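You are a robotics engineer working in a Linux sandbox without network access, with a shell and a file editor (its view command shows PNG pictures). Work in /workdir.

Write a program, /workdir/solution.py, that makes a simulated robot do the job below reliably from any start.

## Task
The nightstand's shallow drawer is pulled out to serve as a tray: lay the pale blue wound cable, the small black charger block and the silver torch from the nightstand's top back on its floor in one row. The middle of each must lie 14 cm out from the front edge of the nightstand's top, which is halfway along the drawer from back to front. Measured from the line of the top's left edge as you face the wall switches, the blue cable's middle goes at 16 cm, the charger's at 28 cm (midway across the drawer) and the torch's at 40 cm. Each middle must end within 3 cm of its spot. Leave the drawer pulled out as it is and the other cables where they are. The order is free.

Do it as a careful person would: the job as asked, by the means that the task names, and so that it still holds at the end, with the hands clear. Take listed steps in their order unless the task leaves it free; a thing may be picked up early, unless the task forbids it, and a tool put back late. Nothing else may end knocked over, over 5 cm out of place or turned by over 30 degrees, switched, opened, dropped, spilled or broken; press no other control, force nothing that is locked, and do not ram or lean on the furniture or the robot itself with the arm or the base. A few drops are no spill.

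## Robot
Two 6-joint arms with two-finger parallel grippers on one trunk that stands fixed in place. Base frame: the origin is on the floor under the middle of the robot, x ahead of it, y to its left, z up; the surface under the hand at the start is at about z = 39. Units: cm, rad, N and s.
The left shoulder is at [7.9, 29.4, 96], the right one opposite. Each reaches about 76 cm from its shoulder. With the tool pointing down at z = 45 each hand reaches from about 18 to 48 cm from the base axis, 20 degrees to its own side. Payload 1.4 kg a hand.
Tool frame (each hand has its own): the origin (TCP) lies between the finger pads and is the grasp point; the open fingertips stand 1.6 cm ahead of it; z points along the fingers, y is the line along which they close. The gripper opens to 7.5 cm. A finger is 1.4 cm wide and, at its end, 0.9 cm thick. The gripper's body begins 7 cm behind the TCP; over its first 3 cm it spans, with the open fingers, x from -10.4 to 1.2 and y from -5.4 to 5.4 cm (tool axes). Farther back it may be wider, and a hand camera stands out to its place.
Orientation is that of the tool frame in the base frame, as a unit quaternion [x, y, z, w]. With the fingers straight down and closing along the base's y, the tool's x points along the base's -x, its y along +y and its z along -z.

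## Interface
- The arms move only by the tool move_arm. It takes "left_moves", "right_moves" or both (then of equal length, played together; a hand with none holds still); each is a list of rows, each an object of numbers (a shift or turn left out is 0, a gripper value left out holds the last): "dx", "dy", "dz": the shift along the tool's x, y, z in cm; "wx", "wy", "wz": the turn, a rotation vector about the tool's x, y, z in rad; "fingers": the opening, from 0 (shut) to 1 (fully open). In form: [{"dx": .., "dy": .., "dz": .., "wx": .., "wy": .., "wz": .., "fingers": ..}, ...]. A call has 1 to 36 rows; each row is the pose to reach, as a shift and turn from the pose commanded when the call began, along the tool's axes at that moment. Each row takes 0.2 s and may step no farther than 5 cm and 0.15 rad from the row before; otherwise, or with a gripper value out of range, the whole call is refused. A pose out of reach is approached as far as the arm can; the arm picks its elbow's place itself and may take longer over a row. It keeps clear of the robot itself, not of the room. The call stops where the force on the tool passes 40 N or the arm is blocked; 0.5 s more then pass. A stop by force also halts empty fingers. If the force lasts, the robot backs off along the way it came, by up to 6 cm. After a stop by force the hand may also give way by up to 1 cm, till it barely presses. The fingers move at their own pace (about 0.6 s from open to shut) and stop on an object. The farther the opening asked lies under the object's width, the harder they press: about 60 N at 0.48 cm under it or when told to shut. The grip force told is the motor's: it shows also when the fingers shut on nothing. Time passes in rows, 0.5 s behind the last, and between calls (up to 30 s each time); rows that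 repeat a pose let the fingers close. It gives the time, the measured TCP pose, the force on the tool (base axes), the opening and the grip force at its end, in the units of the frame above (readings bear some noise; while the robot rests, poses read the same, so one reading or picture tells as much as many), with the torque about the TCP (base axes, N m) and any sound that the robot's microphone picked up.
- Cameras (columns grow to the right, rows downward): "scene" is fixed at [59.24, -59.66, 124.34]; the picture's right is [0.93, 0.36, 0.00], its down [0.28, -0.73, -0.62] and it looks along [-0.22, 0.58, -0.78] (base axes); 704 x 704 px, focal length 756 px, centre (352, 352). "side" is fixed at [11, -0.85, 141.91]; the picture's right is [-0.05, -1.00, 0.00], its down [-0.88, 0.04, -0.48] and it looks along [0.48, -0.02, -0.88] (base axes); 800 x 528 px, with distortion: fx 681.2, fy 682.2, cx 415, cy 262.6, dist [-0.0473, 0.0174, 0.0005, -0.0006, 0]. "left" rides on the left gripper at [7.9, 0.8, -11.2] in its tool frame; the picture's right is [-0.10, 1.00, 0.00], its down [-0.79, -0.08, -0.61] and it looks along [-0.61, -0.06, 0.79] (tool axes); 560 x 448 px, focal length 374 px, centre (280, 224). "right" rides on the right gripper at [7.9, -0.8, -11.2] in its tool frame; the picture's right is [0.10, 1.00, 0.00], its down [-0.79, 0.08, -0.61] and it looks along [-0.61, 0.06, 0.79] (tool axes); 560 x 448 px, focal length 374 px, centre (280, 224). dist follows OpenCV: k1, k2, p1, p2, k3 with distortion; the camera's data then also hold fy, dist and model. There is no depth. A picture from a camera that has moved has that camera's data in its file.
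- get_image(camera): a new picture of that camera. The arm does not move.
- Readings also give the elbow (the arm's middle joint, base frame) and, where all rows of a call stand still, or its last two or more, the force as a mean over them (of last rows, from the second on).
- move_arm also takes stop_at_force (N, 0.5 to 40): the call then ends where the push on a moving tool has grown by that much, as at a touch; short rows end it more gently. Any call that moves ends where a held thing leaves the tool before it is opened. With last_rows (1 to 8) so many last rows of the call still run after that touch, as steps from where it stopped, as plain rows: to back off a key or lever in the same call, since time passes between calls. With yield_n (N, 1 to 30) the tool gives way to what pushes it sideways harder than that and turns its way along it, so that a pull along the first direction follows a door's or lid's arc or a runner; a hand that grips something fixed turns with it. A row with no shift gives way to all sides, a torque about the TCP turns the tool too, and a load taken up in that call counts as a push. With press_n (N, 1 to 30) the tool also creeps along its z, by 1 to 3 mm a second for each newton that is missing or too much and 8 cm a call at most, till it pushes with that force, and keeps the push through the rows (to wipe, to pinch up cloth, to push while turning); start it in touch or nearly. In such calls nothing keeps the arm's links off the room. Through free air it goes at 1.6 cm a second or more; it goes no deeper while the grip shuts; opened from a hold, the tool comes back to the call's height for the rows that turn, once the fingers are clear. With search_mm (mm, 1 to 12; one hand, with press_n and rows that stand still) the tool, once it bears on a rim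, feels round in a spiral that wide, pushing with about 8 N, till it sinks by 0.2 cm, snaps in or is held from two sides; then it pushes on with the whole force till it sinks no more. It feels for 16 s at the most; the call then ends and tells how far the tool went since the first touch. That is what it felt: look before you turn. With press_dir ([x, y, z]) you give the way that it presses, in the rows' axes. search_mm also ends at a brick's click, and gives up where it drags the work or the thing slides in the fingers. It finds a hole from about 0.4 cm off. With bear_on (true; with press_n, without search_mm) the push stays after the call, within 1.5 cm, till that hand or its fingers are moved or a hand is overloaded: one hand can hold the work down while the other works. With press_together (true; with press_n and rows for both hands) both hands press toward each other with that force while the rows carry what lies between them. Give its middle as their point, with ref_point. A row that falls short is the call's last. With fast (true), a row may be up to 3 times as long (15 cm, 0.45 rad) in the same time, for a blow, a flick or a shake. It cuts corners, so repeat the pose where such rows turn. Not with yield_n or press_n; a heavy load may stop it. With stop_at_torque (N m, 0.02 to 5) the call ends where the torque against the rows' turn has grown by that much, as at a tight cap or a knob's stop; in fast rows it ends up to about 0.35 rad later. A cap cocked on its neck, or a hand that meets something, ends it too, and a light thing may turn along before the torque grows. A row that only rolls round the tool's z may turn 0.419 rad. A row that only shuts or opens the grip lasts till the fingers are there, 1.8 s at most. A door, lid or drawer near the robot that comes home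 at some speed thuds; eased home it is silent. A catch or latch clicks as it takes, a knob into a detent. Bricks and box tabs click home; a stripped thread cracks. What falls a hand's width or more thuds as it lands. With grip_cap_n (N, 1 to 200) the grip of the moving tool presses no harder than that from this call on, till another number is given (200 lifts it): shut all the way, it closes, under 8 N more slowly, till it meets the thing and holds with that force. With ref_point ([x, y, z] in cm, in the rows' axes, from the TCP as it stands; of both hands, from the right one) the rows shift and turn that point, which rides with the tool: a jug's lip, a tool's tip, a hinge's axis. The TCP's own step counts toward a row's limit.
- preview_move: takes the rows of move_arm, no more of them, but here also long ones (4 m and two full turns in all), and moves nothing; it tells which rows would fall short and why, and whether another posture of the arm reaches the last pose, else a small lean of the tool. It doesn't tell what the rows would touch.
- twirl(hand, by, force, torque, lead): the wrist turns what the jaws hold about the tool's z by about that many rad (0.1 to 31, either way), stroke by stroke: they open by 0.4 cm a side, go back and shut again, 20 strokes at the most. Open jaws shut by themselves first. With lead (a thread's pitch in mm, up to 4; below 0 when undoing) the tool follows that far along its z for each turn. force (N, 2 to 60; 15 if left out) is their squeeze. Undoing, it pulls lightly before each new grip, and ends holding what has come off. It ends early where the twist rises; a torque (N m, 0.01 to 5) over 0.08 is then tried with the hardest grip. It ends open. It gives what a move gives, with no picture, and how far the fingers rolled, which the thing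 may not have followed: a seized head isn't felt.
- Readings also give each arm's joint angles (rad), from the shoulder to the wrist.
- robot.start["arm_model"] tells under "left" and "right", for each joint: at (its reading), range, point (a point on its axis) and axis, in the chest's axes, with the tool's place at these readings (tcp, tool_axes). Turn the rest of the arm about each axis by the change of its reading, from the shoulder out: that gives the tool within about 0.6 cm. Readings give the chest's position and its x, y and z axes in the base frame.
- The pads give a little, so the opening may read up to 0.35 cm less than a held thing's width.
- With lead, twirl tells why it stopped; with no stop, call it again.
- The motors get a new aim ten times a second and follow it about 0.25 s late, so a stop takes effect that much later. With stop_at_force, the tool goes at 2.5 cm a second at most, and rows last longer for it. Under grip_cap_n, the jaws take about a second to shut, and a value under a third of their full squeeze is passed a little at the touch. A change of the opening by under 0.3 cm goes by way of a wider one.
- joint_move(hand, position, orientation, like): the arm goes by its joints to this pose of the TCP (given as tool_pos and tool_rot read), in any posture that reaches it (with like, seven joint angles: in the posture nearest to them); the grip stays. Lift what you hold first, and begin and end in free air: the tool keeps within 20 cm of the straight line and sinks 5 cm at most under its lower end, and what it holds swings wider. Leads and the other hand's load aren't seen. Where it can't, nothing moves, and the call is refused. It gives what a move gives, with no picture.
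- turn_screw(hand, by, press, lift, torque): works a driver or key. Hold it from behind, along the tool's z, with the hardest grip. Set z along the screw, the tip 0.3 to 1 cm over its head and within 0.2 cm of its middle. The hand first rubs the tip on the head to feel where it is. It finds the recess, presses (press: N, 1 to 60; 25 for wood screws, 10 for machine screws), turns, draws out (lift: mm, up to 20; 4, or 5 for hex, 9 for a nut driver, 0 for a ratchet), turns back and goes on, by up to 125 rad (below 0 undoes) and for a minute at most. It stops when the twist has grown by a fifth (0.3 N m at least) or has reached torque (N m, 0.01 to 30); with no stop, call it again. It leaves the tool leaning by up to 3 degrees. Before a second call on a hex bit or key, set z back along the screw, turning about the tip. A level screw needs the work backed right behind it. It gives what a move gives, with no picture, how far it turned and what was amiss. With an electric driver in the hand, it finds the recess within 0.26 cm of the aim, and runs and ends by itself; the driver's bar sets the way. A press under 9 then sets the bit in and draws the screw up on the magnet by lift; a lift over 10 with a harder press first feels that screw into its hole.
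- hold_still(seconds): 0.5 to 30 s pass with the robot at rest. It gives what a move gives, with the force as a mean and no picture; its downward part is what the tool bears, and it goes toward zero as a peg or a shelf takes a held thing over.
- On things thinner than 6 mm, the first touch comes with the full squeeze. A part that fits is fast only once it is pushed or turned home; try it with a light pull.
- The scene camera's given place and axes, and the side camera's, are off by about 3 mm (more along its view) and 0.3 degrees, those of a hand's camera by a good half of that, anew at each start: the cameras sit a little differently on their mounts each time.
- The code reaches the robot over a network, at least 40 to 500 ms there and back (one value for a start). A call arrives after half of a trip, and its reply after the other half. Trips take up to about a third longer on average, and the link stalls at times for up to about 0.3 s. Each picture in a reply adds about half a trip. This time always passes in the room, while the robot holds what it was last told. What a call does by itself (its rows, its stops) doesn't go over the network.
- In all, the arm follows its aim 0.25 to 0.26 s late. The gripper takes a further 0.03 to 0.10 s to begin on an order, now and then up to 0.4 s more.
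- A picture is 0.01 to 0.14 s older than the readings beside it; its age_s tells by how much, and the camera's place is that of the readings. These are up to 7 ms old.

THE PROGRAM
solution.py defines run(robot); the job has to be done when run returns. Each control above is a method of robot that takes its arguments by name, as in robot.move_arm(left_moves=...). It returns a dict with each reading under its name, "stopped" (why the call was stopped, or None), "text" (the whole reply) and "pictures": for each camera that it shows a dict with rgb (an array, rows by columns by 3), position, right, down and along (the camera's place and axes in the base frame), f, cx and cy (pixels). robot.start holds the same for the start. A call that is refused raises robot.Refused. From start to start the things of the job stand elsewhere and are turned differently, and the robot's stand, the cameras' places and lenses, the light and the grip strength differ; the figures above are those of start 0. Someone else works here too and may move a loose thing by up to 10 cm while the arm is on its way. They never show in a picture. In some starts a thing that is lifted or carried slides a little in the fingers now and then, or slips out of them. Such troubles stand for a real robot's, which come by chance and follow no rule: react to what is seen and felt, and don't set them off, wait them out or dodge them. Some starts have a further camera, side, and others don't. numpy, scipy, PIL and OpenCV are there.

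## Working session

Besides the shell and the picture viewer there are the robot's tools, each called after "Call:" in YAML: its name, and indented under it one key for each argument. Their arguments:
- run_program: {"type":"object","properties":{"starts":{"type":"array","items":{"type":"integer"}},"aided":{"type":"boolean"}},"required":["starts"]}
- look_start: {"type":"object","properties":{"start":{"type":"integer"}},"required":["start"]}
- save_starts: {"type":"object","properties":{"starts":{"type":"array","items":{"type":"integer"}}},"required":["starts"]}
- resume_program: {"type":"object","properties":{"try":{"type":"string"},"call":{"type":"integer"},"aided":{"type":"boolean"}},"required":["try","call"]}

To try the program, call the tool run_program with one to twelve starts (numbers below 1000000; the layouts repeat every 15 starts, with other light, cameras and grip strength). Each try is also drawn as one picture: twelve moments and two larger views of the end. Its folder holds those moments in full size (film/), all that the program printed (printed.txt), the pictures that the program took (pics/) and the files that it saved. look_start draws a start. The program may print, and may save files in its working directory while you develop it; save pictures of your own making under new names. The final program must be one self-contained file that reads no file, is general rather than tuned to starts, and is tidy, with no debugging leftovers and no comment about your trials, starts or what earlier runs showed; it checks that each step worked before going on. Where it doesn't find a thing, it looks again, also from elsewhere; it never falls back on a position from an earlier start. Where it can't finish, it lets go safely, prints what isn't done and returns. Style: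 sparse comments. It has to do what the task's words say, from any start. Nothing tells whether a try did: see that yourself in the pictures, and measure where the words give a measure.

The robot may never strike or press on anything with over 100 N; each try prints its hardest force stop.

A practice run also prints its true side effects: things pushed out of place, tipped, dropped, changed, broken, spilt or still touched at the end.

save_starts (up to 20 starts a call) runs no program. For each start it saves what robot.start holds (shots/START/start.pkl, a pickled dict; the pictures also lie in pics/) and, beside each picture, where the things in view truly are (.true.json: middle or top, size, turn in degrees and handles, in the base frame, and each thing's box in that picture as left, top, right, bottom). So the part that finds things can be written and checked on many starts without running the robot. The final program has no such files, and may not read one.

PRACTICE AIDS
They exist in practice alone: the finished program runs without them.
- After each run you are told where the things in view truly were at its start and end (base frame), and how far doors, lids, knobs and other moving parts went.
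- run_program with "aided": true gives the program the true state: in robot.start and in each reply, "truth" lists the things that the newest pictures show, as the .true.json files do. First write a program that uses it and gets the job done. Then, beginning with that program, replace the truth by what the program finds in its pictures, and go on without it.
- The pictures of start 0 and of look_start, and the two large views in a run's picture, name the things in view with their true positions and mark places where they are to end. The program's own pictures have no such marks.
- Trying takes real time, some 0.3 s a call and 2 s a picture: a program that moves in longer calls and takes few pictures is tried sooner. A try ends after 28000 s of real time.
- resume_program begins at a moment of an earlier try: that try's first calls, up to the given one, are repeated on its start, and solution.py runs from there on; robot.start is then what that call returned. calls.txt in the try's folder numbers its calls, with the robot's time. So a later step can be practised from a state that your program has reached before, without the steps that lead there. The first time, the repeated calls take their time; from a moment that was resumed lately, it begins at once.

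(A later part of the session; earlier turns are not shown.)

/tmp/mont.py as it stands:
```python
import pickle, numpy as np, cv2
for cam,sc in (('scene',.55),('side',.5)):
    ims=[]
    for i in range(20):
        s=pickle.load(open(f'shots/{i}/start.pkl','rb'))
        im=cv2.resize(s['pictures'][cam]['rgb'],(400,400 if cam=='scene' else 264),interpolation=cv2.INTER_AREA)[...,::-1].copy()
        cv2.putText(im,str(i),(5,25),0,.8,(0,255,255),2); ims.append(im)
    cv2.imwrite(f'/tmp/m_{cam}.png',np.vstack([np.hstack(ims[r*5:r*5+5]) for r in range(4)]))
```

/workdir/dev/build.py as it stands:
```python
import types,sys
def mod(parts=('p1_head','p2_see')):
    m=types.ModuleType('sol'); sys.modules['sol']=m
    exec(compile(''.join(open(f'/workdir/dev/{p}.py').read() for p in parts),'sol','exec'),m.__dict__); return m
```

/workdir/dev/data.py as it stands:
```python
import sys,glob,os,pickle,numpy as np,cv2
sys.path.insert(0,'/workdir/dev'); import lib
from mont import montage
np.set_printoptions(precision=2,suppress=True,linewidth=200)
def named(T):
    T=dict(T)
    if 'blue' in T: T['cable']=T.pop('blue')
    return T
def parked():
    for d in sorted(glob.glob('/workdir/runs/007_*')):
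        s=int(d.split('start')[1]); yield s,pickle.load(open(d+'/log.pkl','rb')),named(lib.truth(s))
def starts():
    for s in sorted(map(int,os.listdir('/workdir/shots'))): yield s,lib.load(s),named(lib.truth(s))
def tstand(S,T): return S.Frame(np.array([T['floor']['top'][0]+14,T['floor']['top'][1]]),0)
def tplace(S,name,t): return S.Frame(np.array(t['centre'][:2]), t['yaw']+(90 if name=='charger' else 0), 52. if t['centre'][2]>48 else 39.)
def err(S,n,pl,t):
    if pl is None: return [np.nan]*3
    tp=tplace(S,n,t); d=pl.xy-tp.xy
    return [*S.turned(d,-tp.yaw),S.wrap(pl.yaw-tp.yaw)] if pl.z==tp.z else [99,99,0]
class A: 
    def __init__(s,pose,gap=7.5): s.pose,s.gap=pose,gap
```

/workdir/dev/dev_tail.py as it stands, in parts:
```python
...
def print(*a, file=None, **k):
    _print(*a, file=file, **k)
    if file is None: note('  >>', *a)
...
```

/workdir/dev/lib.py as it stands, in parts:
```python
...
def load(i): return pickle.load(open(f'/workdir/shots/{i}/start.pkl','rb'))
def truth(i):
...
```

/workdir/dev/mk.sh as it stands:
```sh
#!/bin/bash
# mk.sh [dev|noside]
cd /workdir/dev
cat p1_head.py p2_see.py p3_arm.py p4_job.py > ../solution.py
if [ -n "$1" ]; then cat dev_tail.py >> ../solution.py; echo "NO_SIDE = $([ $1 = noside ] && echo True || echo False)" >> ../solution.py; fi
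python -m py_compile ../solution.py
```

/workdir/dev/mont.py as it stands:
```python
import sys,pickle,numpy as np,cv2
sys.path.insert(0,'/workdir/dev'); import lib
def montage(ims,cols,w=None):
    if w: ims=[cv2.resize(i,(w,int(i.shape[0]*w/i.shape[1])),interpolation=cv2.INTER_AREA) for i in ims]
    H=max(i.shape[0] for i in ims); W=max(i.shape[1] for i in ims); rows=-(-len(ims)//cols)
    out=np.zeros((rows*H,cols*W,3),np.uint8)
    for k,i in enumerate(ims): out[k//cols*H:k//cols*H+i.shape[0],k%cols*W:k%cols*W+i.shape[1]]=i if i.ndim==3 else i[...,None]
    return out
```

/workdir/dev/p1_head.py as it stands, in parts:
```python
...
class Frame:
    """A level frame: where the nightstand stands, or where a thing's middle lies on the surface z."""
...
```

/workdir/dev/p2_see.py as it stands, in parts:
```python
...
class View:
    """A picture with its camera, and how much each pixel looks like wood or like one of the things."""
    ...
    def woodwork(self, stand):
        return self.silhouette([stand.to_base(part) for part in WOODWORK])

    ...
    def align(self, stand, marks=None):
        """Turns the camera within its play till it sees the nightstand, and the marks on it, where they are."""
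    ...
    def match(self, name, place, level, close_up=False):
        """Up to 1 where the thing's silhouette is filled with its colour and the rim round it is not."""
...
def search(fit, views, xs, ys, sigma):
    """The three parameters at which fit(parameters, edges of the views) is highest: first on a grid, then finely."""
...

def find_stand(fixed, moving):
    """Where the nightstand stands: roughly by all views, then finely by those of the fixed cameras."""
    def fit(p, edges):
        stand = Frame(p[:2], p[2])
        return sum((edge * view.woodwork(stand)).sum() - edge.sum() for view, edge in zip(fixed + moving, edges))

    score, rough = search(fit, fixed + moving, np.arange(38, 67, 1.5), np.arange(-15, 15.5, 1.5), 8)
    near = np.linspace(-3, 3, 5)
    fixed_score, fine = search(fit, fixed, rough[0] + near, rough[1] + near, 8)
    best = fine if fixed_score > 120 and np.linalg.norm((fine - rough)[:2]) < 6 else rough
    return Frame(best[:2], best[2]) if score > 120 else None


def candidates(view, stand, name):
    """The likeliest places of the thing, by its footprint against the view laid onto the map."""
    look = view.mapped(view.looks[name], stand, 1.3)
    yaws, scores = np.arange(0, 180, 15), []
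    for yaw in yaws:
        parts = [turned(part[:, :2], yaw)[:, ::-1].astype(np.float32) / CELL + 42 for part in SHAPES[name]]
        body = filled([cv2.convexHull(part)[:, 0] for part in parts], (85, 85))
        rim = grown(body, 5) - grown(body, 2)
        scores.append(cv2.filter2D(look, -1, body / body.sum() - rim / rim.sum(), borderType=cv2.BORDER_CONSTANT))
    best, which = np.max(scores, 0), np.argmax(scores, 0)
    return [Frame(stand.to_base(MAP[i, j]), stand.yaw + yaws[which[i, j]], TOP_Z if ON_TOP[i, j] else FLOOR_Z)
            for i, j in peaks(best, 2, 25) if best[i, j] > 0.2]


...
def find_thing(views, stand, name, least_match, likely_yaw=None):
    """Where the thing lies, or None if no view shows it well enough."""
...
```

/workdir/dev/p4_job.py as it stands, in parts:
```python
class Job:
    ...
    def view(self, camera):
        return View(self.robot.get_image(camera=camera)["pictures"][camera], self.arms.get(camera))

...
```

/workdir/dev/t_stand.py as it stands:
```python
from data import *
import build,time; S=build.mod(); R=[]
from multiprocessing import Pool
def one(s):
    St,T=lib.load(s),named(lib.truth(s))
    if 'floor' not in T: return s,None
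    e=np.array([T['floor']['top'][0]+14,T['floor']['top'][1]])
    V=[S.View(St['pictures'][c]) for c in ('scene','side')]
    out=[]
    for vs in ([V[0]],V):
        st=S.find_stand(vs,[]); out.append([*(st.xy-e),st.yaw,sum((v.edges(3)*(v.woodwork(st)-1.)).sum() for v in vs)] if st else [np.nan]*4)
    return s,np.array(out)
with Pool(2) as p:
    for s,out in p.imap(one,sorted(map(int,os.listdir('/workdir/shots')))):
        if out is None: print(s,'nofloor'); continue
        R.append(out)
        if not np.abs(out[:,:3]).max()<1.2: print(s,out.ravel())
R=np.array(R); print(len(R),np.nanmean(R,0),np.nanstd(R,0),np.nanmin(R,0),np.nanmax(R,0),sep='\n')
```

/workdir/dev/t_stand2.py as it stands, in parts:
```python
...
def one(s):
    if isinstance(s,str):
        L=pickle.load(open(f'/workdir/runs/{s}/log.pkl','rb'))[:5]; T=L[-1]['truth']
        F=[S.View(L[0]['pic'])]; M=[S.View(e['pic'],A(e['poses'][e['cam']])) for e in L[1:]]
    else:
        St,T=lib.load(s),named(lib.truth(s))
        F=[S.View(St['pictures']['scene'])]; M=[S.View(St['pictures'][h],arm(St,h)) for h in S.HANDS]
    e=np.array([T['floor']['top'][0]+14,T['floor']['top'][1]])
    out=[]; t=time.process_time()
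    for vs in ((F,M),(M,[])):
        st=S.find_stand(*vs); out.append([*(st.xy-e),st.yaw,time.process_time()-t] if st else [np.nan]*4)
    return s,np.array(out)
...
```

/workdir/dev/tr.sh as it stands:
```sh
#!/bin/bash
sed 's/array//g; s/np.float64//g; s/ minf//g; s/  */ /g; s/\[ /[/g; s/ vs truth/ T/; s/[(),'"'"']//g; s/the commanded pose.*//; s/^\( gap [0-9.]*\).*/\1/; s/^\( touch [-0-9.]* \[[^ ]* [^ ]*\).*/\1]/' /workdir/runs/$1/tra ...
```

View /tmp/a.png

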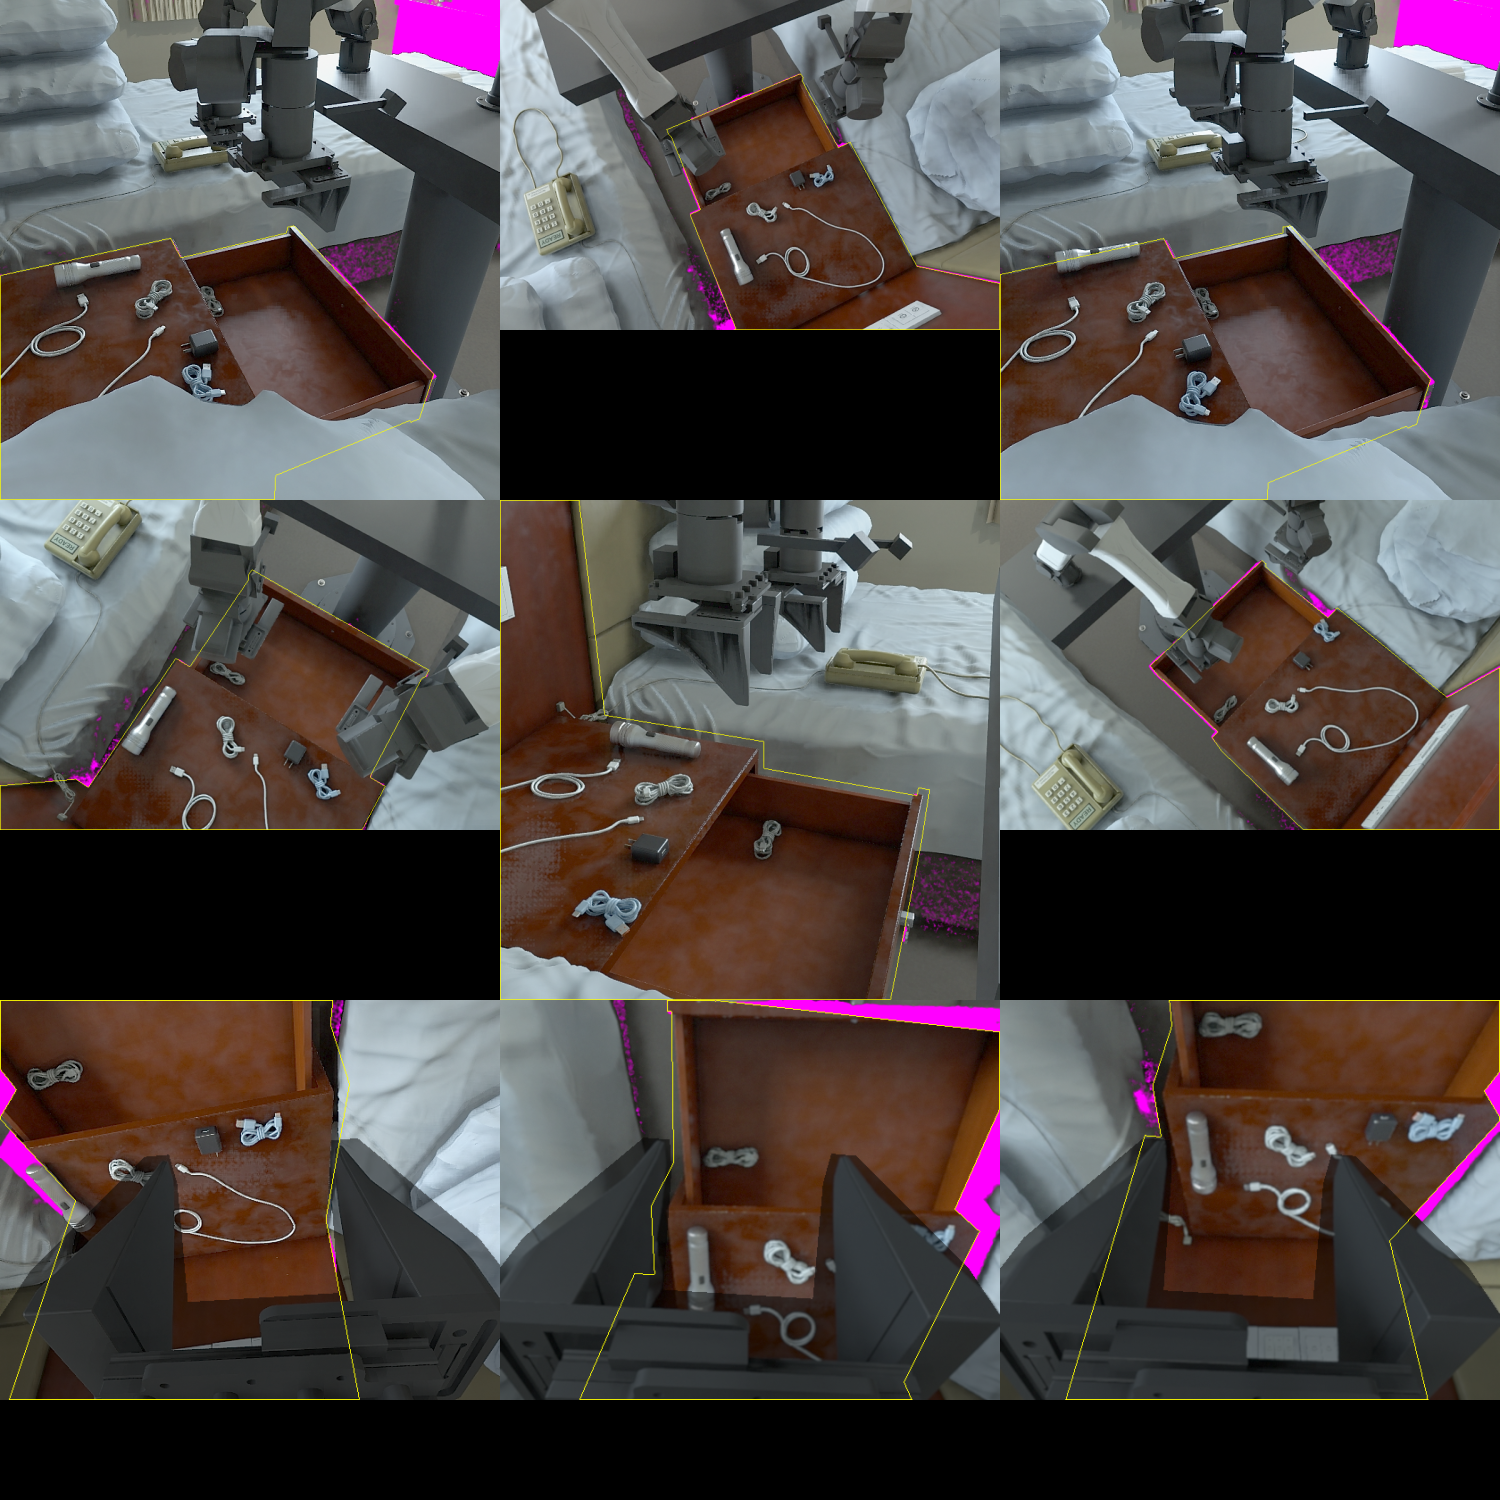

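```bash
cd /workdir/dev; python - <<'E'
import re
s=open('p2_see.py').read()
a=s.index('def find_stand'); b=s.index('def candidates')
s=s[:a]+'''def fit_stand(views, xs, ys):
    def fit(p, edges):
        return sum((edge * view.woodwork(Frame(p[:2], p[2]))).sum() for view, edge in zip(views, edges))

    return search(fit, views, xs, ys, 8)[1]


def find_stand(fixed, moving):
    """Where the nightstand stands: roughly by all views together, then by each fixed camera. None if unseen."""
    rough = fit_stand(fixed + moving, np.arange(38, 67, 1.5), np.arange(-15, 15.5, 1.5))
    near = np.linspace(-3, 3, 5)
    fits = [fit_stand([view], rough[0] + near, rough[1] + near) for view in fixed]
    mean = np.mean([p for p in fits if np.linalg.norm((p - rough)[:2]) < 5] or [rough], axis=0)
    stand = Frame(mean[:2], mean[2])
    seen = any(((view.wood - 0.3) * view.woodwork(stand)).sum() > 0 for view in fixed + moving)
    return stand if seen else None


'''+s[b:]
open('p2_see.py','w').write(s)
E
sed -i 's/for vs in ((F,M),(M,\[\]))/for vs in ((F,M),)/' t_stand2.py; time python t_stand2.py; sed -i 's/for vs in (\[V\[0\]\],V)/for vs in ([V[1]],V)/' t_stand.py;  time python t_stand.py
```

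```text
019_start30 [-0.01 -0.14 -0.29  3.15]
019_start36 [0.49 0.01 0.26 2.97]
019_start35 [-0.72  1.4  -0.01  3.73]
019_start32 [ 0.41 -0.58 -0.68  3.52]
019_start57 [ 0.19 -0.62 -0.45  3.92]
019_start74 [ 0.95 -0.43 -0.99  3.83]
2003 [ 0.13 -1.07 -1.35  2.11]
2021 [-0.54  1.43 -0.68  2.07]
2023 [ 0.67  2.42 -0.15  2.08]
2036 [ 0.15 -0.09 -1.65  1.99]
46
[[ 0.11 -0.   -0.07  2.36]]
[[0.41 0.69 0.48 0.5 ]]
[[-0.83 -1.07 -1.65  1.93]]
[[0.95 2.42 0.6  3.92]]
100
[[ -0.03   0.03   0.03 223.68]
 [  0.01   0.02  -0.02 327.58]]
[[  0.27   0.28   0.24  29.83]
 [  0.25   0.32   0.25 108.62]]
[[  -0.76   -0.77   -0.44  169.55]
 [  -0.74   -0.9    -0.75 -137.39]]
[[  0.83   0.63   0.62 290.26]
 [  0.78   0.99   0.48 552.34]]
real	0m58.333s
user	1m51.552s
sys	0m1.721s

real	2m48.559s
user	5m27.014s
sys	0m2.504s
```

```bash
cd /workdir/dev; cat t_find.py; for s in 57 74; do ./tr.sh 019_start$s | grep -v '^ plan' ; ./tr.sh 019_start$s | grep -c .; done | cut -c1-330 | head -70
```

```text
from data import *
import build,time; S=build.mod(); R={}
def ev(s,V,T,st,tagx=''):
    for v in V: v.align(st)
    for tag,vs in (('both',V),('scene',V[:1])):
      for n in S.SHAPES:
        if n not in T: continue
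        pl=S.find_thing(vs,st,n); e=err(S,n,pl,T[n]); R.setdefault((tag,n,T[n]['centre'][2]>48),[]).append(e)
        if not(np.hypot(*e[:2])<1.0 and abs(e[2])<25): print(s,tagx,tag,n,np.round(e,1),None if pl is None else np.round([v.match(n,pl,pl.z) for v in vs],2))
for s,L,T in parked(): ev(s,[S.View(e['pic']) for e in L[:2]],T,tstand(S,T))
for s in (3,6,14):
    L=[e for e in pickle.load(open(f'/workdir/runs/004_start{s}/log.pkl','rb')) if e['tag']=='survey']
    for k,(a,b) in enumerate(list(zip(L[::2],L[1::2]))): ev(s,[S.View(a['pic']),S.View(b['pic'])],b['truth'],tstand(S,lib.truth(s)),k)
for k,a in R.items():
    a=np.array(a); print(k,len(a),'med',np.nanmedian(a,0),'mad',np.nanmedian(abs(a-np.nanmedian(a,0)),0))

#5 surveyT torch [67.8 -17.7]1 e0.6/1 cable [58.9 21.7]78 e0.6/-7 charg [57. 11.6]0 e0.5/0
 >> The fingers got no firm hold of the torch.
 >> The right arm was stopped: stopped in row 2 right hand: the held thing left the tool;  gap 6.57;
#12 surveyT torch [63.6 -17.4]6 e0.9/2 cable [59. 21.6]79 e0.8/-6 charg [57.1 11.5]-1 e0.6/-1
#19 surveyT torch [38.3 1.1]56 m8.6 e0.5/2 cable [58.9 21.7]79 e0.6/-6 charg [57. 11.6]-1 e0.5/-1
 >> The fingers got no firm hold of the torch. carry 2.37 z 43; touch 2.22 [0.4 0.4]; gap 6.65;
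#26 surveyT torch [38. 0.5]58 m7.9 e0.5/2 cable [58.9 21.7]78 e0.6/-7 charg [57. 11.5]0 e0.5/0
#33 surveyT torch [38.8 -7.4]50 m0.8 e0.6/2 cable [58.8 21.7]78 e0.6/-7 charg [57. 11.5]-0 e0.5/-0
#40 surveyT torch [39. -7.2]50 m1.0 e0.5/2 cable [58.8 21.7]78 e0.6/-7 charg [38.1 5.9]-49 m1.4 e0.2/-1
 >> The left arm was stopped: stopped in row 5 left hand: the held thing left the tool;  gap 1.63;
 >> The fingers got no firm hold of the cable.
 >> The left arm was stopped: stopped in row 2 left hand: the held thing left the tool;  gap 7.5;
#47 surveyT torch [38.9 -7.3]51 m0.9 e0.6/3 cable [59.8 19.2]16 e0.6/-2 charg [38. 6.]-49 m1.4 e0.2/-1
 >> The fingers got no firm hold of the cable. carry 1.77 z 57; touch 1.72 [0.1 0.]; gap 7.42;
#54 surveyT torch [38.9 -7.1]50 m1.0 e0.5/2 cable [59.9 19.6]23 e0.6/-3 charg [38.1 5.9]-49 m1.4 e0.2/-1
#61 surveyT torch [38.8 -7.3]50 m0.8 e0.5/2 cable [38.3 17.8]58 m1.3 e0.3/-3 charg [38. 6.]-50 m1.4 e0.2/-2
 >> Done: the torch lies 0.8 cm from its spot.
 >> Done: the cable lies 1.3 cm from its spot.
 >> Done: the charger lies 1.4 cm from its spot.

36

#5 surveyT torch [68.3 -23.1]-1 e0.8/-1 cable [61.8 15.1]-85 e1.5/-2 charg [62.6 6.4]-4 e1.1/-4
#12 surveyT torch [44.7 -4.4]56 m7.7 e1.1/1 cable [61.3 15.4]-85 e0.8/-2 charg [62.6 6.4]-3 e1.1/-3
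 >> The torch does not lie as the survey showed.
#18 surveyT torch [48.7 -7.4]42 m6.8 e0.7/1 cable [61.7 15.2]-85 e1.3/-2 charg [62.6 6.6]-1 e1.0/-1
#25 surveyT torch [44.6 -5.5]48 m6.6 e0.9/0 cable [61.3 15.4]-84 e0.9/-1 charg [62.5 6.6]-0 e0.9/-0
#32 surveyT torch [44.3 -7.2]45 m4.9 e1.0/0 cable [61.2 15.4]-86 e0.8/-3 charg [62.5 6.5]-1 e1.0/-1
#39 surveyT torch [44.3 -10.9]34 m1.3 e0.6/1 cable [61.2 15.3]-88 e0.8/-5 charg [62.5 6.5]-1 e0.9/-1
#46 surveyT torch [44.5 -10.9]33 m1.4 e0.7/0 cable [61.3 15.5]-83 e0.8/-0 charg [44.5 1. ]-63 m1.2 e1.1/-1
#53 surveyT torch [44.6 -10.9]34 m1.5 e0.7/1 cable [46.4 11.7]9 m2.3 e1.0/-3 charg [44.4 0.8]-61 m1.0 e0.8/1
#60 surveyT torch [44.7 -10.8]32 m1.6 e0.7/-1 cable [44.2 12.2]46 m0.2 e0.9/-3 charg [44.4 0.8]-65 m1.0 e0.8/-3
 >> Done: the torch lies 1.6 cm from its spot.
 >> Done: the cable lies 0.2 cm from its spot.
 >> Done: the charger lies 1.0 cm from its spot.

32
```

```bash
cd /workdir/dev; cat > t_find2.py <<'E'
from data import *
import build,time; S=build.mod(); R={}
from multiprocessing import Pool
def one(s):
    St,T=lib.load(s),named(lib.truth(s)); V=[S.View(St['pictures'][c]) for c in ('scene','side')]
    st=S.find_stand(V,[]); out=[]
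    for v in V: v.align(st)
    for n in S.SHAPES:
        if n not in T: continue
        pl=S.find_thing(V,st,n,0.6); e=err(S,n,pl,T[n]); out.append((s,n,e,None if pl is None else np.round([v.match(n,pl,pl.z) for v in V],2)))
    return out
with Pool(2) as p:
    for out in p.imap(one,range(2000,2040)):
        for s,n,e,m in out:
            R.setdefault(n,[]).append(e)
            if not(np.hypot(*e[:2])<1.2 and abs(e[2])<25): print(s,n,np.round(e,1),m)
for k,a in R.items():
    a=np.array(a); print(k,len(a),'med',np.nanmedian(a,0),'mad',np.nanmedian(abs(a-np.nanmedian(a,0)),0))
E
time python t_find2.py
```

```text
2028 cable [nan nan nan] None
torch 40 med [-0.1  -0.06  0.54] mad [0.15 0.21 0.35]
cable 40 med [-0.06  0.12 -1.98] mad [0.23 0.23 1.17]
charger 40 med [ 0.07  0.08 -1.16] mad [0.13 0.24 2.05]
real	1m34.683s
user	3m2.821s
sys	0m0.839s
```

```bash
cd /workdir/dev; ./mk.sh dev
```

```text
(no output)
```

Call:
run_program:
  starts: [3000,3001,3002,3003,3004,3005,3006,3007]
  aided: true

```text
start 3000: the program ran to its end; ended at 292 s after 182 calls; force stops 0; side effects: none; picture: runs/022_start3000/film.png
truly, at the start (base frame, cm): charger middle [51.7, 2.0, 53.1], turned -90.0 degrees; nightstand drawer top [33.0, -5.0, 39.0], turned -90.0 degrees; torch middle [64.0, -24.7, 54.2], turned 0.0 degrees; wound cable middle [53.5, 9.7, 52.9], turned -86.0 degrees; wound cable middle [55.4, -12.1, 53.4], turned -139.0 degrees; small plug middle [56.8, -4.6, 52.3], turned 123.0 degrees; wide plug middle [68.3, -18.2, 52.4], turned -171.0 degrees; wound cable middle [41.8, -22.9, 40.1], turned -90.0 degrees; nightstand drawer middle [35.0, -5.0, 41.9], slid to 30.0 (shut 0.0, open 30.0); telephone line middle [61.9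, -52.9, 54.4]
truly, at the end (base frame, cm): charger middle [33.0, -4.6, 40.1], turned -140.0 degrees; nightstand drawer top [33.0, -5.0, 39.0], turned -90.0 degrees; torch middle [33.0, -17.0, 41.2], turned 31.0 degrees; wound cable middle [33.0, 7.5, 39.9], turned 60.0 degrees; handset cord middle [7.2, -68.3, 55.9]; star key middle [27.3, -68.4, 58.5], slid to -0.0 (shut 0.0, open 0.2); zero key middle [27.3, -70.6, 58.5], slid to -0.0 (shut 0.0, open 0.2); hash key middle [27.3, -72.8, 58.5], slid to -0.0 (shut 0.0, open 0.2); handset middle [31.4, -62.7, 60.6], turned -90.0 degrees; seven key middle [29.7, -68.4, 58.5], slid to -0.0 (shut 0.0, open 0.2); eight key middle [29.7, -70.6, 58.5], slid to -0.0 (shut 0.0, open 0.2); nine key middle [29.7, -72.8, 58.5], slid to -0.0 (shut 0.0, open 0.2); four key middle [32.1, -68.4, 58.5], slid to -0.0 (shut 0.0, open 0.2); five key middle [32.1, -70.6, 58.5], slid to -0.0 (shut 0.0, open 0.2); telephone middle [31.5, -67.5, 57.1], turned -90.0 degrees; six key middle [32.1, -72.8, 58.5], slid to -0.0 (shut 0.0, open 0.2)
truly, parts that move: nightstand drawer slides from 0 (shut) to 300 (open) mm: 300 at the start, 299.8 to 300 on the way, 299.8 at the end; star key slides from 0 (shut) to 2 (open) mm: -0 at the start, -0 to -0 on the way, -0 at the end; zero key slides from 0 (shut) to 2 (open) mm: -0 at the start, -0 to -0 on the way, -0 at the end; hash key slides from 0 (shut) to 2 (open) mm: -0 at the start, -0 to -0 on the way, -0 at the end; seven key slides from 0 (shut) to 2 (open) mm: -0 at the start, -0 to -0 on the way, -0 at the end; eight key slides from 0 (shut) to 2 (open) mm: -0 at the start, -0 to -0 on the way, -0 at the end; nine key slides from 0 (shut) to 2 (open) mm: -0 at the start, -0 to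 -0 on the way, -0 at the end; four key slides from 0 (shut) to 2 (open) mm: -0 at the start, -0 to -0 on the way, -0 at the end
The torch does not lie as the survey showed.
Done: the torch lies 0.2 cm from its spot.
Done: the cable lies 0.4 cm from its spot.
Done: the charger lies 0.6 cm from its spot.

start 3001: the program ran to its end; ended at 324 s after 201 calls; force stops 0; side effects: none; picture: runs/022_start3001/film.png
truly, at the start (base frame, cm): charger middle [51.7, 7.0, 53.1], turned -90.0 degrees; nightstand drawer top [33.0, 0.1, 39.0], turned -90.0 degrees; torch middle [63.4, -23.1, 54.2], turned 0.0 degrees; wound cable middle [50.1, 16.4, 52.9], turned 13.0 degrees; wound cable middle [55.4, -7.1, 53.4], turned -139.0 degrees; small plug middle [56.8, 0.4, 52.3], turned 123.0 degrees; wide plug middle [68.3, -13.2, 52.4], turned -171.0 degrees; wound cable middle [41.8, -17.9, 40.1], turned -90.0 degrees; nightstand drawer middle [35.0, 0.1, 41.9], slid to 30.0 (shut 0.0, open 30.0); telephone line middle [61.9, -47.9, 54.4]; handset middle [31.4, -57.7, 60.6], turned -90.0 degrees
truly, at the end (base frame, cm): charger middle [33.5, 1.0, 40.1], turned -132.0 degrees; nightstand drawer top [33.0, 0.1, 39.0], turned -90.0 degrees; torch middle [33.2, -10.7, 41.2], turned 24.0 degrees; wound cable middle [33.4, 12.2, 39.9], turned 11.0 degrees; handset cord middle [7.2, -63.3, 55.9]; star key middle [27.3, -63.4, 58.5], slid to -0.0 (shut 0.0, open 0.2); zero key middle [27.3, -65.6, 58.5], slid to -0.0 (shut 0.0, open 0.2); hash key middle [27.3, -67.8, 58.5], slid to -0.0 (shut 0.0, open 0.2); seven key middle [29.7, -63.4, 58.5], slid to -0.0 (shut 0.0, open 0.2); eight key middle [29.7, -65.6, 58.5], slid to -0.0 (shut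 0.0, open 0.2); handset middle [31.4, -57.7, 60.6], turned -90.0 degrees; nine key middle [29.7, -67.8, 58.5], slid to -0.0 (shut 0.0, open 0.2); four key middle [32.1, -63.4, 58.5], slid to -0.0 (shut 0.0, open 0.2); five key middle [32.1, -65.6, 58.5], slid to -0.0 (shut 0.0, open 0.2); six key middle [32.1, -67.8, 58.5], slid to -0.0 (shut 0.0, open 0.2); telephone middle [31.5, -62.5, 57.1], turned -90.0 degrees
truly, parts that move: nightstand drawer slides from 0 (shut) to 300 (open) mm: 300 at the start, 300 to 300 on the way, 300 at the end; one key slides from 0 (shut) to 2 (open) mm: -0 at the start, -0 to -0 on the way, -0 at the end; four key slides from 0 (shut) to 2 (open) mm: -0 at the start, -0 to -0 on the way, -0 at the end; seven key slides from 0 (shut) to 2 (open) mm: -0 at the start, -0 to -0 on the way, -0 at the end; star key slides from 0 (shut) to 2 (open) mm: -0 at the start, -0 to -0 on the way, -0 at the end; zero key slides from 0 (shut) to 2 (open) mm: -0 at the start, -0 to -0 on the way, -0 at the end; hash key slides from 0 (shut) to 2 (open) mm: -0 at the start, -0 to -0 on the way, -0 at the end; eight key slides from 0 (shut) to 2 (open) mm: -0 at the start, -0 to -0 on the way, -0 at the end
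The torch does not lie as the survey showed.
Done: the torch lies 1.2 cm from its spot.
Done: the cable lies 0.6 cm from its spot.
Done: the charger lies 1.3 cm from its spot.

start 3002: the program ran to its end; ended at 243 s after 169 calls; force stops 0; side effects: none; picture: runs/022_start3002/film.png
truly, at the start (base frame, cm): charger middle [51.7, 12.0, 53.1], turned -90.0 degrees; nightstand drawer top [33.0, 5.0, 39.0], turned -90.0 degrees; torch middle [65.5, -19.4, 54.2], turned 0.0 degrees; wound cable middle [52.8, 21.5, 52.9], turned -135.0 degrees; wound cable middle [55.4, -2.1, 53.4], turned -139.0 degrees; small plug middle [56.8, 5.4, 52.3], turned 123.0 degrees; wound cable middle [41.8, -12.9, 40.1], turned -90.0 degrees
truly, at the end (base frame, cm): charger middle [32.9, 5.2, 40.1], turned -119.0 degrees; nightstand drawer top [33.0, 5.0, 39.0], turned -90.0 degrees; torch middle [33.2, -6.6, 41.2], turned 29.0 degrees; wound cable middle [32.2, 17.4, 39.9], turned -145.0 degrees; handset cord middle [7.2, -58.3, 55.9]; zero key middle [27.3, -60.6, 58.5], slid to -0.0 (shut 0.0, open 0.2); hash key middle [27.3, -62.8, 58.5], slid to -0.0 (shut 0.0, open 0.2); star key middle [27.3, -58.4, 58.5], slid to -0.0 (shut 0.0, open 0.2); eight key middle [29.7, -60.6, 58.5], slid to -0.0 (shut 0.0, open 0.2); nine key middle [29.7, -62.8, 58.5], slid to -0.0 (shut 0.0, open 0.2); seven key middle [29.7, -58.4, 58.5], slid to -0.0 (shut 0.0, open 0.2); handset middle [31.4, -52.7, 60.6], turned -90.0 degrees; five key middle [32.1, -60.6, 58.5], slid to -0.0 (shut 0.0, open 0.2); six key middle [32.1, -62.8, 58.5], slid to -0.0 (shut 0.0, open 0.2); four key middle [32.1, -58.4, 58.5], slid to -0.0 (shut 0.0, open 0.2); telephone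 middle [31.5, -57.5, 57.1], turned -90.0 degrees
truly, parts that move: one key slides from 0 (shut) to 2 (open) mm: -0 at the start, -0 to -0 on the way, -0 at the end; four key slides from 0 (shut) to 2 (open) mm: -0 at the start, -0 to -0 on the way, -0 at the end; seven key slides from 0 (shut) to 2 (open) mm: -0 at the start, -0 to -0 on the way, -0 at the end; star key slides from 0 (shut) to 2 (open) mm: -0 at the start, -0 to -0 on the way, -0 at the end; two key slides from 0 (shut) to 2 (open) mm: -0 at the start, -0 to -0 on the way, -0 at the end; five key slides from 0 (shut) to 2 (open) mm: -0 at the start, -0 to -0 on the way, -0 at the end; eight key slides from 0 (shut) to 2 (open) mm: -0 at the start, -0 to -0 on the way, -0 at the end; zero key slides from 0 (shut) to 2 (open) mm: -0 at the start, -0 to -0 on the way, -0 at the end
Done: the torch lies 0.6 cm from its spot.
Done: the cable lies 0.8 cm from its spot.
Done: the charger lies 0.6 cm from its spot.

start 3003: the program ran to its end; ended at 278 s after 175 calls; force stops 0; side effects: none; picture: runs/022_start3003/film.png
truly, at the start (base frame, cm): charger middle [51.7, 7.0, 53.1], turned -90.0 degrees; nightstand drawer top [33.0, 0.0, 39.0], turned -90.0 degrees; torch middle [69.7, -25.2, 54.2], turned 0.0 degrees; wound cable middle [50.9, 16.3, 52.9], turned 28.0 degrees; wound cable middle [55.4, -7.1, 53.4], turned -139.0 degrees; small plug middle [56.8, 0.4, 52.3], turned 123.0 degrees; wide plug middle [68.3, -13.2, 52.4], turned -171.0 degrees; nightstand drawer middle [35.0, 0.0, 41.9], slid to 30.0 (shut 0.0, open 30.0); wound cable middle [41.8, -17.9, 40.1], turned -90.0 degrees
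truly, at the end (base frame, cm): charger middle [32.9, -0.4, 40.1], turned -131.0 degrees; nightstand drawer top [33.0, 0.0, 39.0], turned -90.0 degrees; torch middle [33.0, -11.3, 41.2], turned 23.0 degrees; wound cable middle [33.4, 11.4, 39.9], turned 11.0 degrees; handset cord middle [7.2, -63.3, 55.9]; star key middle [27.3, -63.4, 58.5], slid to -0.0 (shut 0.0, open 0.2); zero key middle [27.3, -65.6, 58.5], slid to -0.0 (shut 0.0, open 0.2); hash key middle [27.3, -67.8, 58.5], slid to -0.0 (shut 0.0, open 0.2); seven key middle [29.7, -63.4, 58.5], slid to -0.0 (shut 0.0, open 0.2); handset middle [31.4, -57.7, 60.6], turned -90.0 degrees; eight key middle [29.7, -65.6, 58.5], slid to -0.0 (shut 0.0, open 0.2); nine key middle [29.7, -67.8, 58.5], slid to -0.0 (shut 0.0, open 0.2); four key middle [32.1, -63.4, 58.5], slid to -0.0 (shut 0.0, open 0.2); five key middle [32.1, -65.6, 58.5], slid to -0.0 (shut 0.0, open 0.2); six key middle [32.1, -67.8, 58.5], slid to -0.0 (shut 0.0, open 0.2); telephone middle [31.5, -62.5, 57.1], turned -90.0 degrees
truly, parts that move: nightstand drawer slides from 0 (shut) to 300 (open) mm: 300 at the start, 299.7 to 300 on the way, 299.8 at the end; one key slides from 0 (shut) to 2 (open) mm: -0 at the start, -0 to -0 on the way, -0 at the end; four key slides from 0 (shut) to 2 (open) mm: -0 at the start, -0 to -0 on the way, -0 at the end; seven key slides from 0 (shut) to 2 (open) mm: -0 at the start, -0 to -0 on the way, -0 at the end; star key slides from 0 (shut) to 2 (open) mm: -0 at the start, -0 to -0 on the way, -0 at the end; zero key slides from 0 (shut) to 2 (open) mm: -0 at the start, -0 to -0 on the way, -0 at the end; hash key slides from 0 (shut) to 2 (open) mm: -0 at the start, -0 to -0 on the way, -0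 at the end; eight key slides from 0 (shut) to 2 (open) mm: -0 at the start, -0 to -0 on the way, -0 at the end
Done: the torch lies 0.8 cm from its spot.
Done: the cable lies 0.7 cm from its spot.
Done: the charger lies 0.0 cm from its spot.

start 3004: the program ran to its end; ended at 266 s after 168 calls; force stops 0; side effects: none; picture: runs/022_start3004/film.png
truly, at the start (base frame, cm): charger middle [56.7, 7.0, 53.1], turned -90.0 degrees; nightstand drawer top [38.0, 0.0, 39.0], turned -90.0 degrees; torch middle [65.3, -18.3, 54.2], turned 0.0 degrees; wound cable middle [58.0, 19.9, 52.9], turned 103.0 degrees; wound cable middle [60.4, -7.1, 53.4], turned -139.0 degrees; small plug middle [61.8, 0.3, 52.3], turned 123.0 degrees; nightstand drawer middle [40.0, 0.0, 41.9], slid to 30.0 (shut 0.0, open 30.0); wound cable middle [46.8, -17.9, 40.1], turned -90.0 degrees; nightstand drawer ring middle [20.8, 0.0, 43.5], turned to 0.0 degrees (shut 0.0, open 100.0)
truly, at the end (base frame, cm): charger middle [38.1, 0.3, 40.1], turned -144.0 degrees; nightstand drawer top [38.0, 0.0, 39.0], turned -90.0 degrees; torch middle [39.3, -11.0, 41.2], turned 29.0 degrees; wound cable middle [37.9, 13.4, 39.9], turned 150.0 degrees; handset cord middle [12.2, -63.3, 55.9]; star key middle [32.3, -63.4, 58.5], slid to -0.0 (shut 0.0, open 0.2); zero key middle [32.3, -65.6, 58.5], slid to -0.0 (shut 0.0, open 0.2); hash key middle [32.3, -67.8, 58.5], slid to -0.0 (shut 0.0, open 0.2); seven key middle [34.7, -63.4, 58.5], slid to -0.0 (shut 0.0, open 0.2); handset middle [36.4, -57.7, 60.6], turned -90.0 degrees; eight key middle [34.7, -65.6, 58.5], slid to -0.0 (shut 0.0, open 0.2); nine key middle [34.7, -67.8, 58.5], slid to -0.0 (shut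 0.0, open 0.2); four key middle [37.1, -63.4, 58.5], slid to -0.0 (shut 0.0, open 0.2); five key middle [37.1, -65.6, 58.5], slid to -0.0 (shut 0.0, open 0.2); telephone middle [36.5, -62.5, 57.1], turned -90.0 degrees; six key middle [37.1, -67.8, 58.5], slid to -0.0 (shut 0.0, open 0.2)
truly, parts that move: nightstand drawer slides from 0 (shut) to 300 (open) mm: 300 at the start, 300 to 300 on the way, 300 at the end; nightstand drawer ring turns from 0 (shut) to 100 (open) degrees: 0 at the start, 0 to 0 on the way, 0 at the end; four key slides from 0 (shut) to 2 (open) mm: -0 at the start, -0 to -0 on the way, -0 at the end; one key slides from 0 (shut) to 2 (open) mm: -0 at the start, -0 to -0 on the way, -0 at the end; seven key slides from 0 (shut) to 2 (open) mm: -0 at the start, -0 to -0 on the way, -0 at the end; star key slides from 0 (shut) to 2 (open) mm: -0 at the start, -0 to -0 on the way, -0 at the end; five key slides from 0 (shut) to 2 (open) mm: -0 at the start, -0 to -0 on the way, -0 at the end; two key slides from 0 (shut) to 2 (open) mm: -0 at the start, -0 to -0 on the way, -0 at the end
Done: the torch lies 1.3 cm from its spot.
Done: the cable lies 1.2 cm from its spot.
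Done: the charger lies 0.4 cm from its spot.

start 3005: the program ran to its end; ended at 318 s after 198 calls; force stops 0; side effects: none; picture: runs/022_start3005/film.png
truly, at the start (base frame, cm): charger middle [51.7, 12.0, 53.1], turned -90.0 degrees; nightstand drawer top [33.0, 5.0, 39.0], turned -90.0 degrees; torch middle [65.4, -19.4, 54.2], turned 0.0 degrees; wound cable middle [53.7, 20.5, 52.9], turned -78.0 degrees; wound cable middle [55.4, -2.1, 53.4], turned -139.0 degrees; small plug middle [56.8, 5.4, 52.3], turned 123.0 degrees; nightstand drawer middle [35.0, 5.0, 41.9], slid to 30.0 (shut 0.0, open 30.0); wide plug middle [68.3, -8.2, 52.4], turned -171.0 degrees; telephone line middle [61.9, -42.9, 54.4]; wound cable middle [41.8, -12.9, 40.1], turned -90.0 degrees; handset middle [31.4, -52.7, 60.6], turned -90.0 degrees
truly, at the end (base frame, cm): charger middle [32.4, 6.2, 40.1], turned -116.0 degrees; nightstand drawer top [33.0, 5.0, 39.0], turned -90.0 degrees; torch middle [33.3, -7.1, 41.2], turned 28.0 degrees; wound cable middle [34.1, 16.5, 39.9], turned -37.0 degrees; handset cord middle [7.2, -58.3, 55.9]; hash key middle [27.3, -62.8, 58.5], slid to -0.0 (shut 0.0, open 0.2); zero key middle [27.3, -60.6, 58.5], slid to -0.0 (shut 0.0, open 0.2); star key middle [27.3, -58.4, 58.5], slid to -0.0 (shut 0.0, open 0.2); nine key middle [29.7, -62.8, 58.5], slid to -0.0 (shut 0.0, open 0.2); eight key middle [29.7, -60.6, 58.5], slid to -0.0 (shut 0.0, open 0.2); seven key middle [29.7, -58.4, 58.5], slid to -0.0 (shut 0.0, open 0.2); handset middle [31.4, -52.7, 60.6], turned -90.0 degrees; six key middle [32.1, -62.8, 58.5], slid to -0.0 (shut 0.0, open 0.2); five key middle [32.1, -60.6, 58.5], slid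 to -0.0 (shut 0.0, open 0.2); four key middle [32.1, -58.4, 58.5], slid to -0.0 (shut 0.0, open 0.2); telephone middle [31.5, -57.5, 57.1], turned -90.0 degrees
truly, parts that move: nightstand drawer slides from 0 (shut) to 300 (open) mm: 300 at the start, 299.9 to 300 on the way, 300 at the end; one key slides from 0 (shut) to 2 (open) mm: -0 at the start, -0 to -0 on the way, -0 at the end; four key slides from 0 (shut) to 2 (open) mm: -0 at the start, -0 to -0 on the way, -0 at the end; seven key slides from 0 (shut) to 2 (open) mm: -0 at the start, -0 to -0 on the way, -0 at the end; star key slides from 0 (shut) to 2 (open) mm: -0 at the start, -0 to -0 on the way, -0 at the end; two key slides from 0 (shut) to 2 (open) mm: -0 at the start, -0 to -0 on the way, -0 at the end; five key slides from 0 (shut) to 2 (open) mm: -0 at the start, -0 to -0 on the way, -0 at the end; eight key slides from 0 (shut) to 2 (open) mm: -0 at the start, -0 to -0 on the way, -0 at the end
The left arm was stopped: stopped in row 4 (left hand): the held thing left the tool; the commanded pose is now the measured one
The fingers got no firm hold of the cable.
Done: the torch lies 0.5 cm from its spot.
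Done: the cable lies 1.4 cm from its spot.
Done: the charger lies 1.7 cm from its spot.

start 3006: the program ran to its end; ended at 312 s after 177 calls; force stops 0; side effects: none; picture: runs/022_start3006/film.png
truly, at the start (base frame, cm): charger middle [56.7, 2.0, 53.1], turned -90.0 degrees; nightstand drawer top [38.0, -4.9, 39.0], turned -90.0 degrees; torch middle [67.4, -30.6, 54.2], turned 0.0 degrees; wound cable middle [58.7, 12.4, 52.9], turned 166.0 degrees; wound cable middle [60.4, -12.1, 53.4], turned -139.0 degrees; small plug middle [61.8, -4.6, 52.3], turned 123.0 degrees; wound cable middle [46.8, -22.9, 40.1], turned -90.0 degrees; nightstand drawer middle [40.0, -4.9, 41.9], slid to 30.0 (shut 0.0, open 30.0); wide plug middle [73.3, -18.2, 52.4], turned -171.0 degrees; handset middle [36.4, -62.7, 60.6], turned -90.0 degrees; telephone line middle [66.9, -52.9, 54.4]
truly, at the end (base frame, cm): charger middle [38.2, -4.2, 40.1], turned -141.0 degrees; nightstand drawer top [38.1, -4.9, 39.0], turned -90.0 degrees; torch middle [38.2, -17.1, 41.2], turned 44.0 degrees; wound cable middle [38.0, 7.7, 39.9], turned -127.0 degrees; handset cord middle [12.2, -68.3, 55.9]; hash key middle [32.3, -72.8, 58.5], slid to -0.0 (shut 0.0, open 0.2); handset middle [36.4, -62.7, 60.6], turned -90.0 degrees
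truly, parts that move: nightstand drawer slides from 0 (shut) to 300 (open) mm: 300 at the start, 299.2 to 300 on the way, 299.2 at the end; night light switch turns from -4 (shut) to 4 (open) degrees: -4.5 at the start, -4.5 to -4.5 on the way, -4.5 at the end; window bed lamp switch turns from -4 (shut) to 4 (open) degrees: -4.5 at the start, -4.5 to -4.5 on the way, -4.5 at the end; wall bed lamp switch turns from -4 (shut) to 4 (open) degrees: -4.5 at the start, -4.5 to -4.5 on the way, -4.5 at the end; do not disturb switch turns from -4 (shut) to 4 (open) degrees: -4.5 at the start, -4.5 to -4.5 on the way, -4.5 at the end; room light switch turns from -4 (shut) to 4 (open) degrees: 4.5 at the start, 4.5 to 4.5 on the way, 4.5 at the end; hash key slides from 0 (shut) to 2 (open) mm: -0 at the start, -0 to -0 on the way, -0 at the end
The torch does not lie as the survey showed.
Done: the torch lies 0.3 cm from its spot.
Done: the cable lies 0.6 cm from its spot.
Done: the charger lies 1.0 cm from its spot.

start 3007: the program ran to its end; ended at 290 s after 173 calls; force stops 0; side effects: none; picture: runs/022_start3007/film.png
truly, at the start (base frame, cm): charger middle [56.7, 7.0, 53.1], turned -90.0 degrees; nightstand drawer top [38.0, 0.0, 39.0], turned -90.0 degrees; torch middle [66.8, -22.0, 54.2], turned 0.0 degrees; wound cable middle [58.0, 15.1, 52.9], turned 128.0 degrees; wound cable middle [60.4, -7.1, 53.4], turned -139.0 degrees; wound cable middle [46.8, -17.9, 40.1], turned -90.0 degrees; nightstand drawer middle [40.0, 0.0, 41.9], slid to 30.0 (shut 0.0, open 30.0); small plug middle [61.8, 0.3, 52.3], turned 123.0 degrees; handset middle [36.4, -57.7, 60.6], turned -90.0 degrees
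truly, at the end (base frame, cm): charger middle [38.1, 1.1, 40.1], turned -139.0 degrees; nightstand drawer top [38.0, 0.0, 39.0], turned -90.0 degrees; torch middle [38.2, -11.5, 41.2], turned 30.0 degrees; wound cable middle [37.8, 12.3, 39.9], turned -127.0 degrees; handset cord middle [12.2, -63.3, 55.9]; handset middle [36.4, -57.7, 60.6], turned -90.0 degrees
truly, parts that move: nightstand drawer slides from 0 (shut) to 300 (open) mm: 300 at the start, 300 to 300 on the way, 300 at the end; window bed lamp switch turns from -4 (shut) to 4 (open) degrees: -4.5 at the start, -4.5 to -4.5 on the way, -4.5 at the end; wall bed lamp switch turns from -4 (shut) to 4 (open) degrees: -4.5 at the start, -4.5 to -4.5 on the way, -4.5 at the end; room light switch turns from -4 (shut) to 4 (open) degrees: 4.5 at the start, 4.5 to 4.5 on the way, 4.5 at the end; hall light switch turns from -4 (shut) to 4 (open) degrees: 4.5 at the start, 4.5 to 4.5 on the way, 4.5 at the end
Done: the torch lies 0.7 cm from its spot.
Done: the cable lies 0.3 cm from its spot.
Done: the charger lies 1.2 cm from its spot.
```

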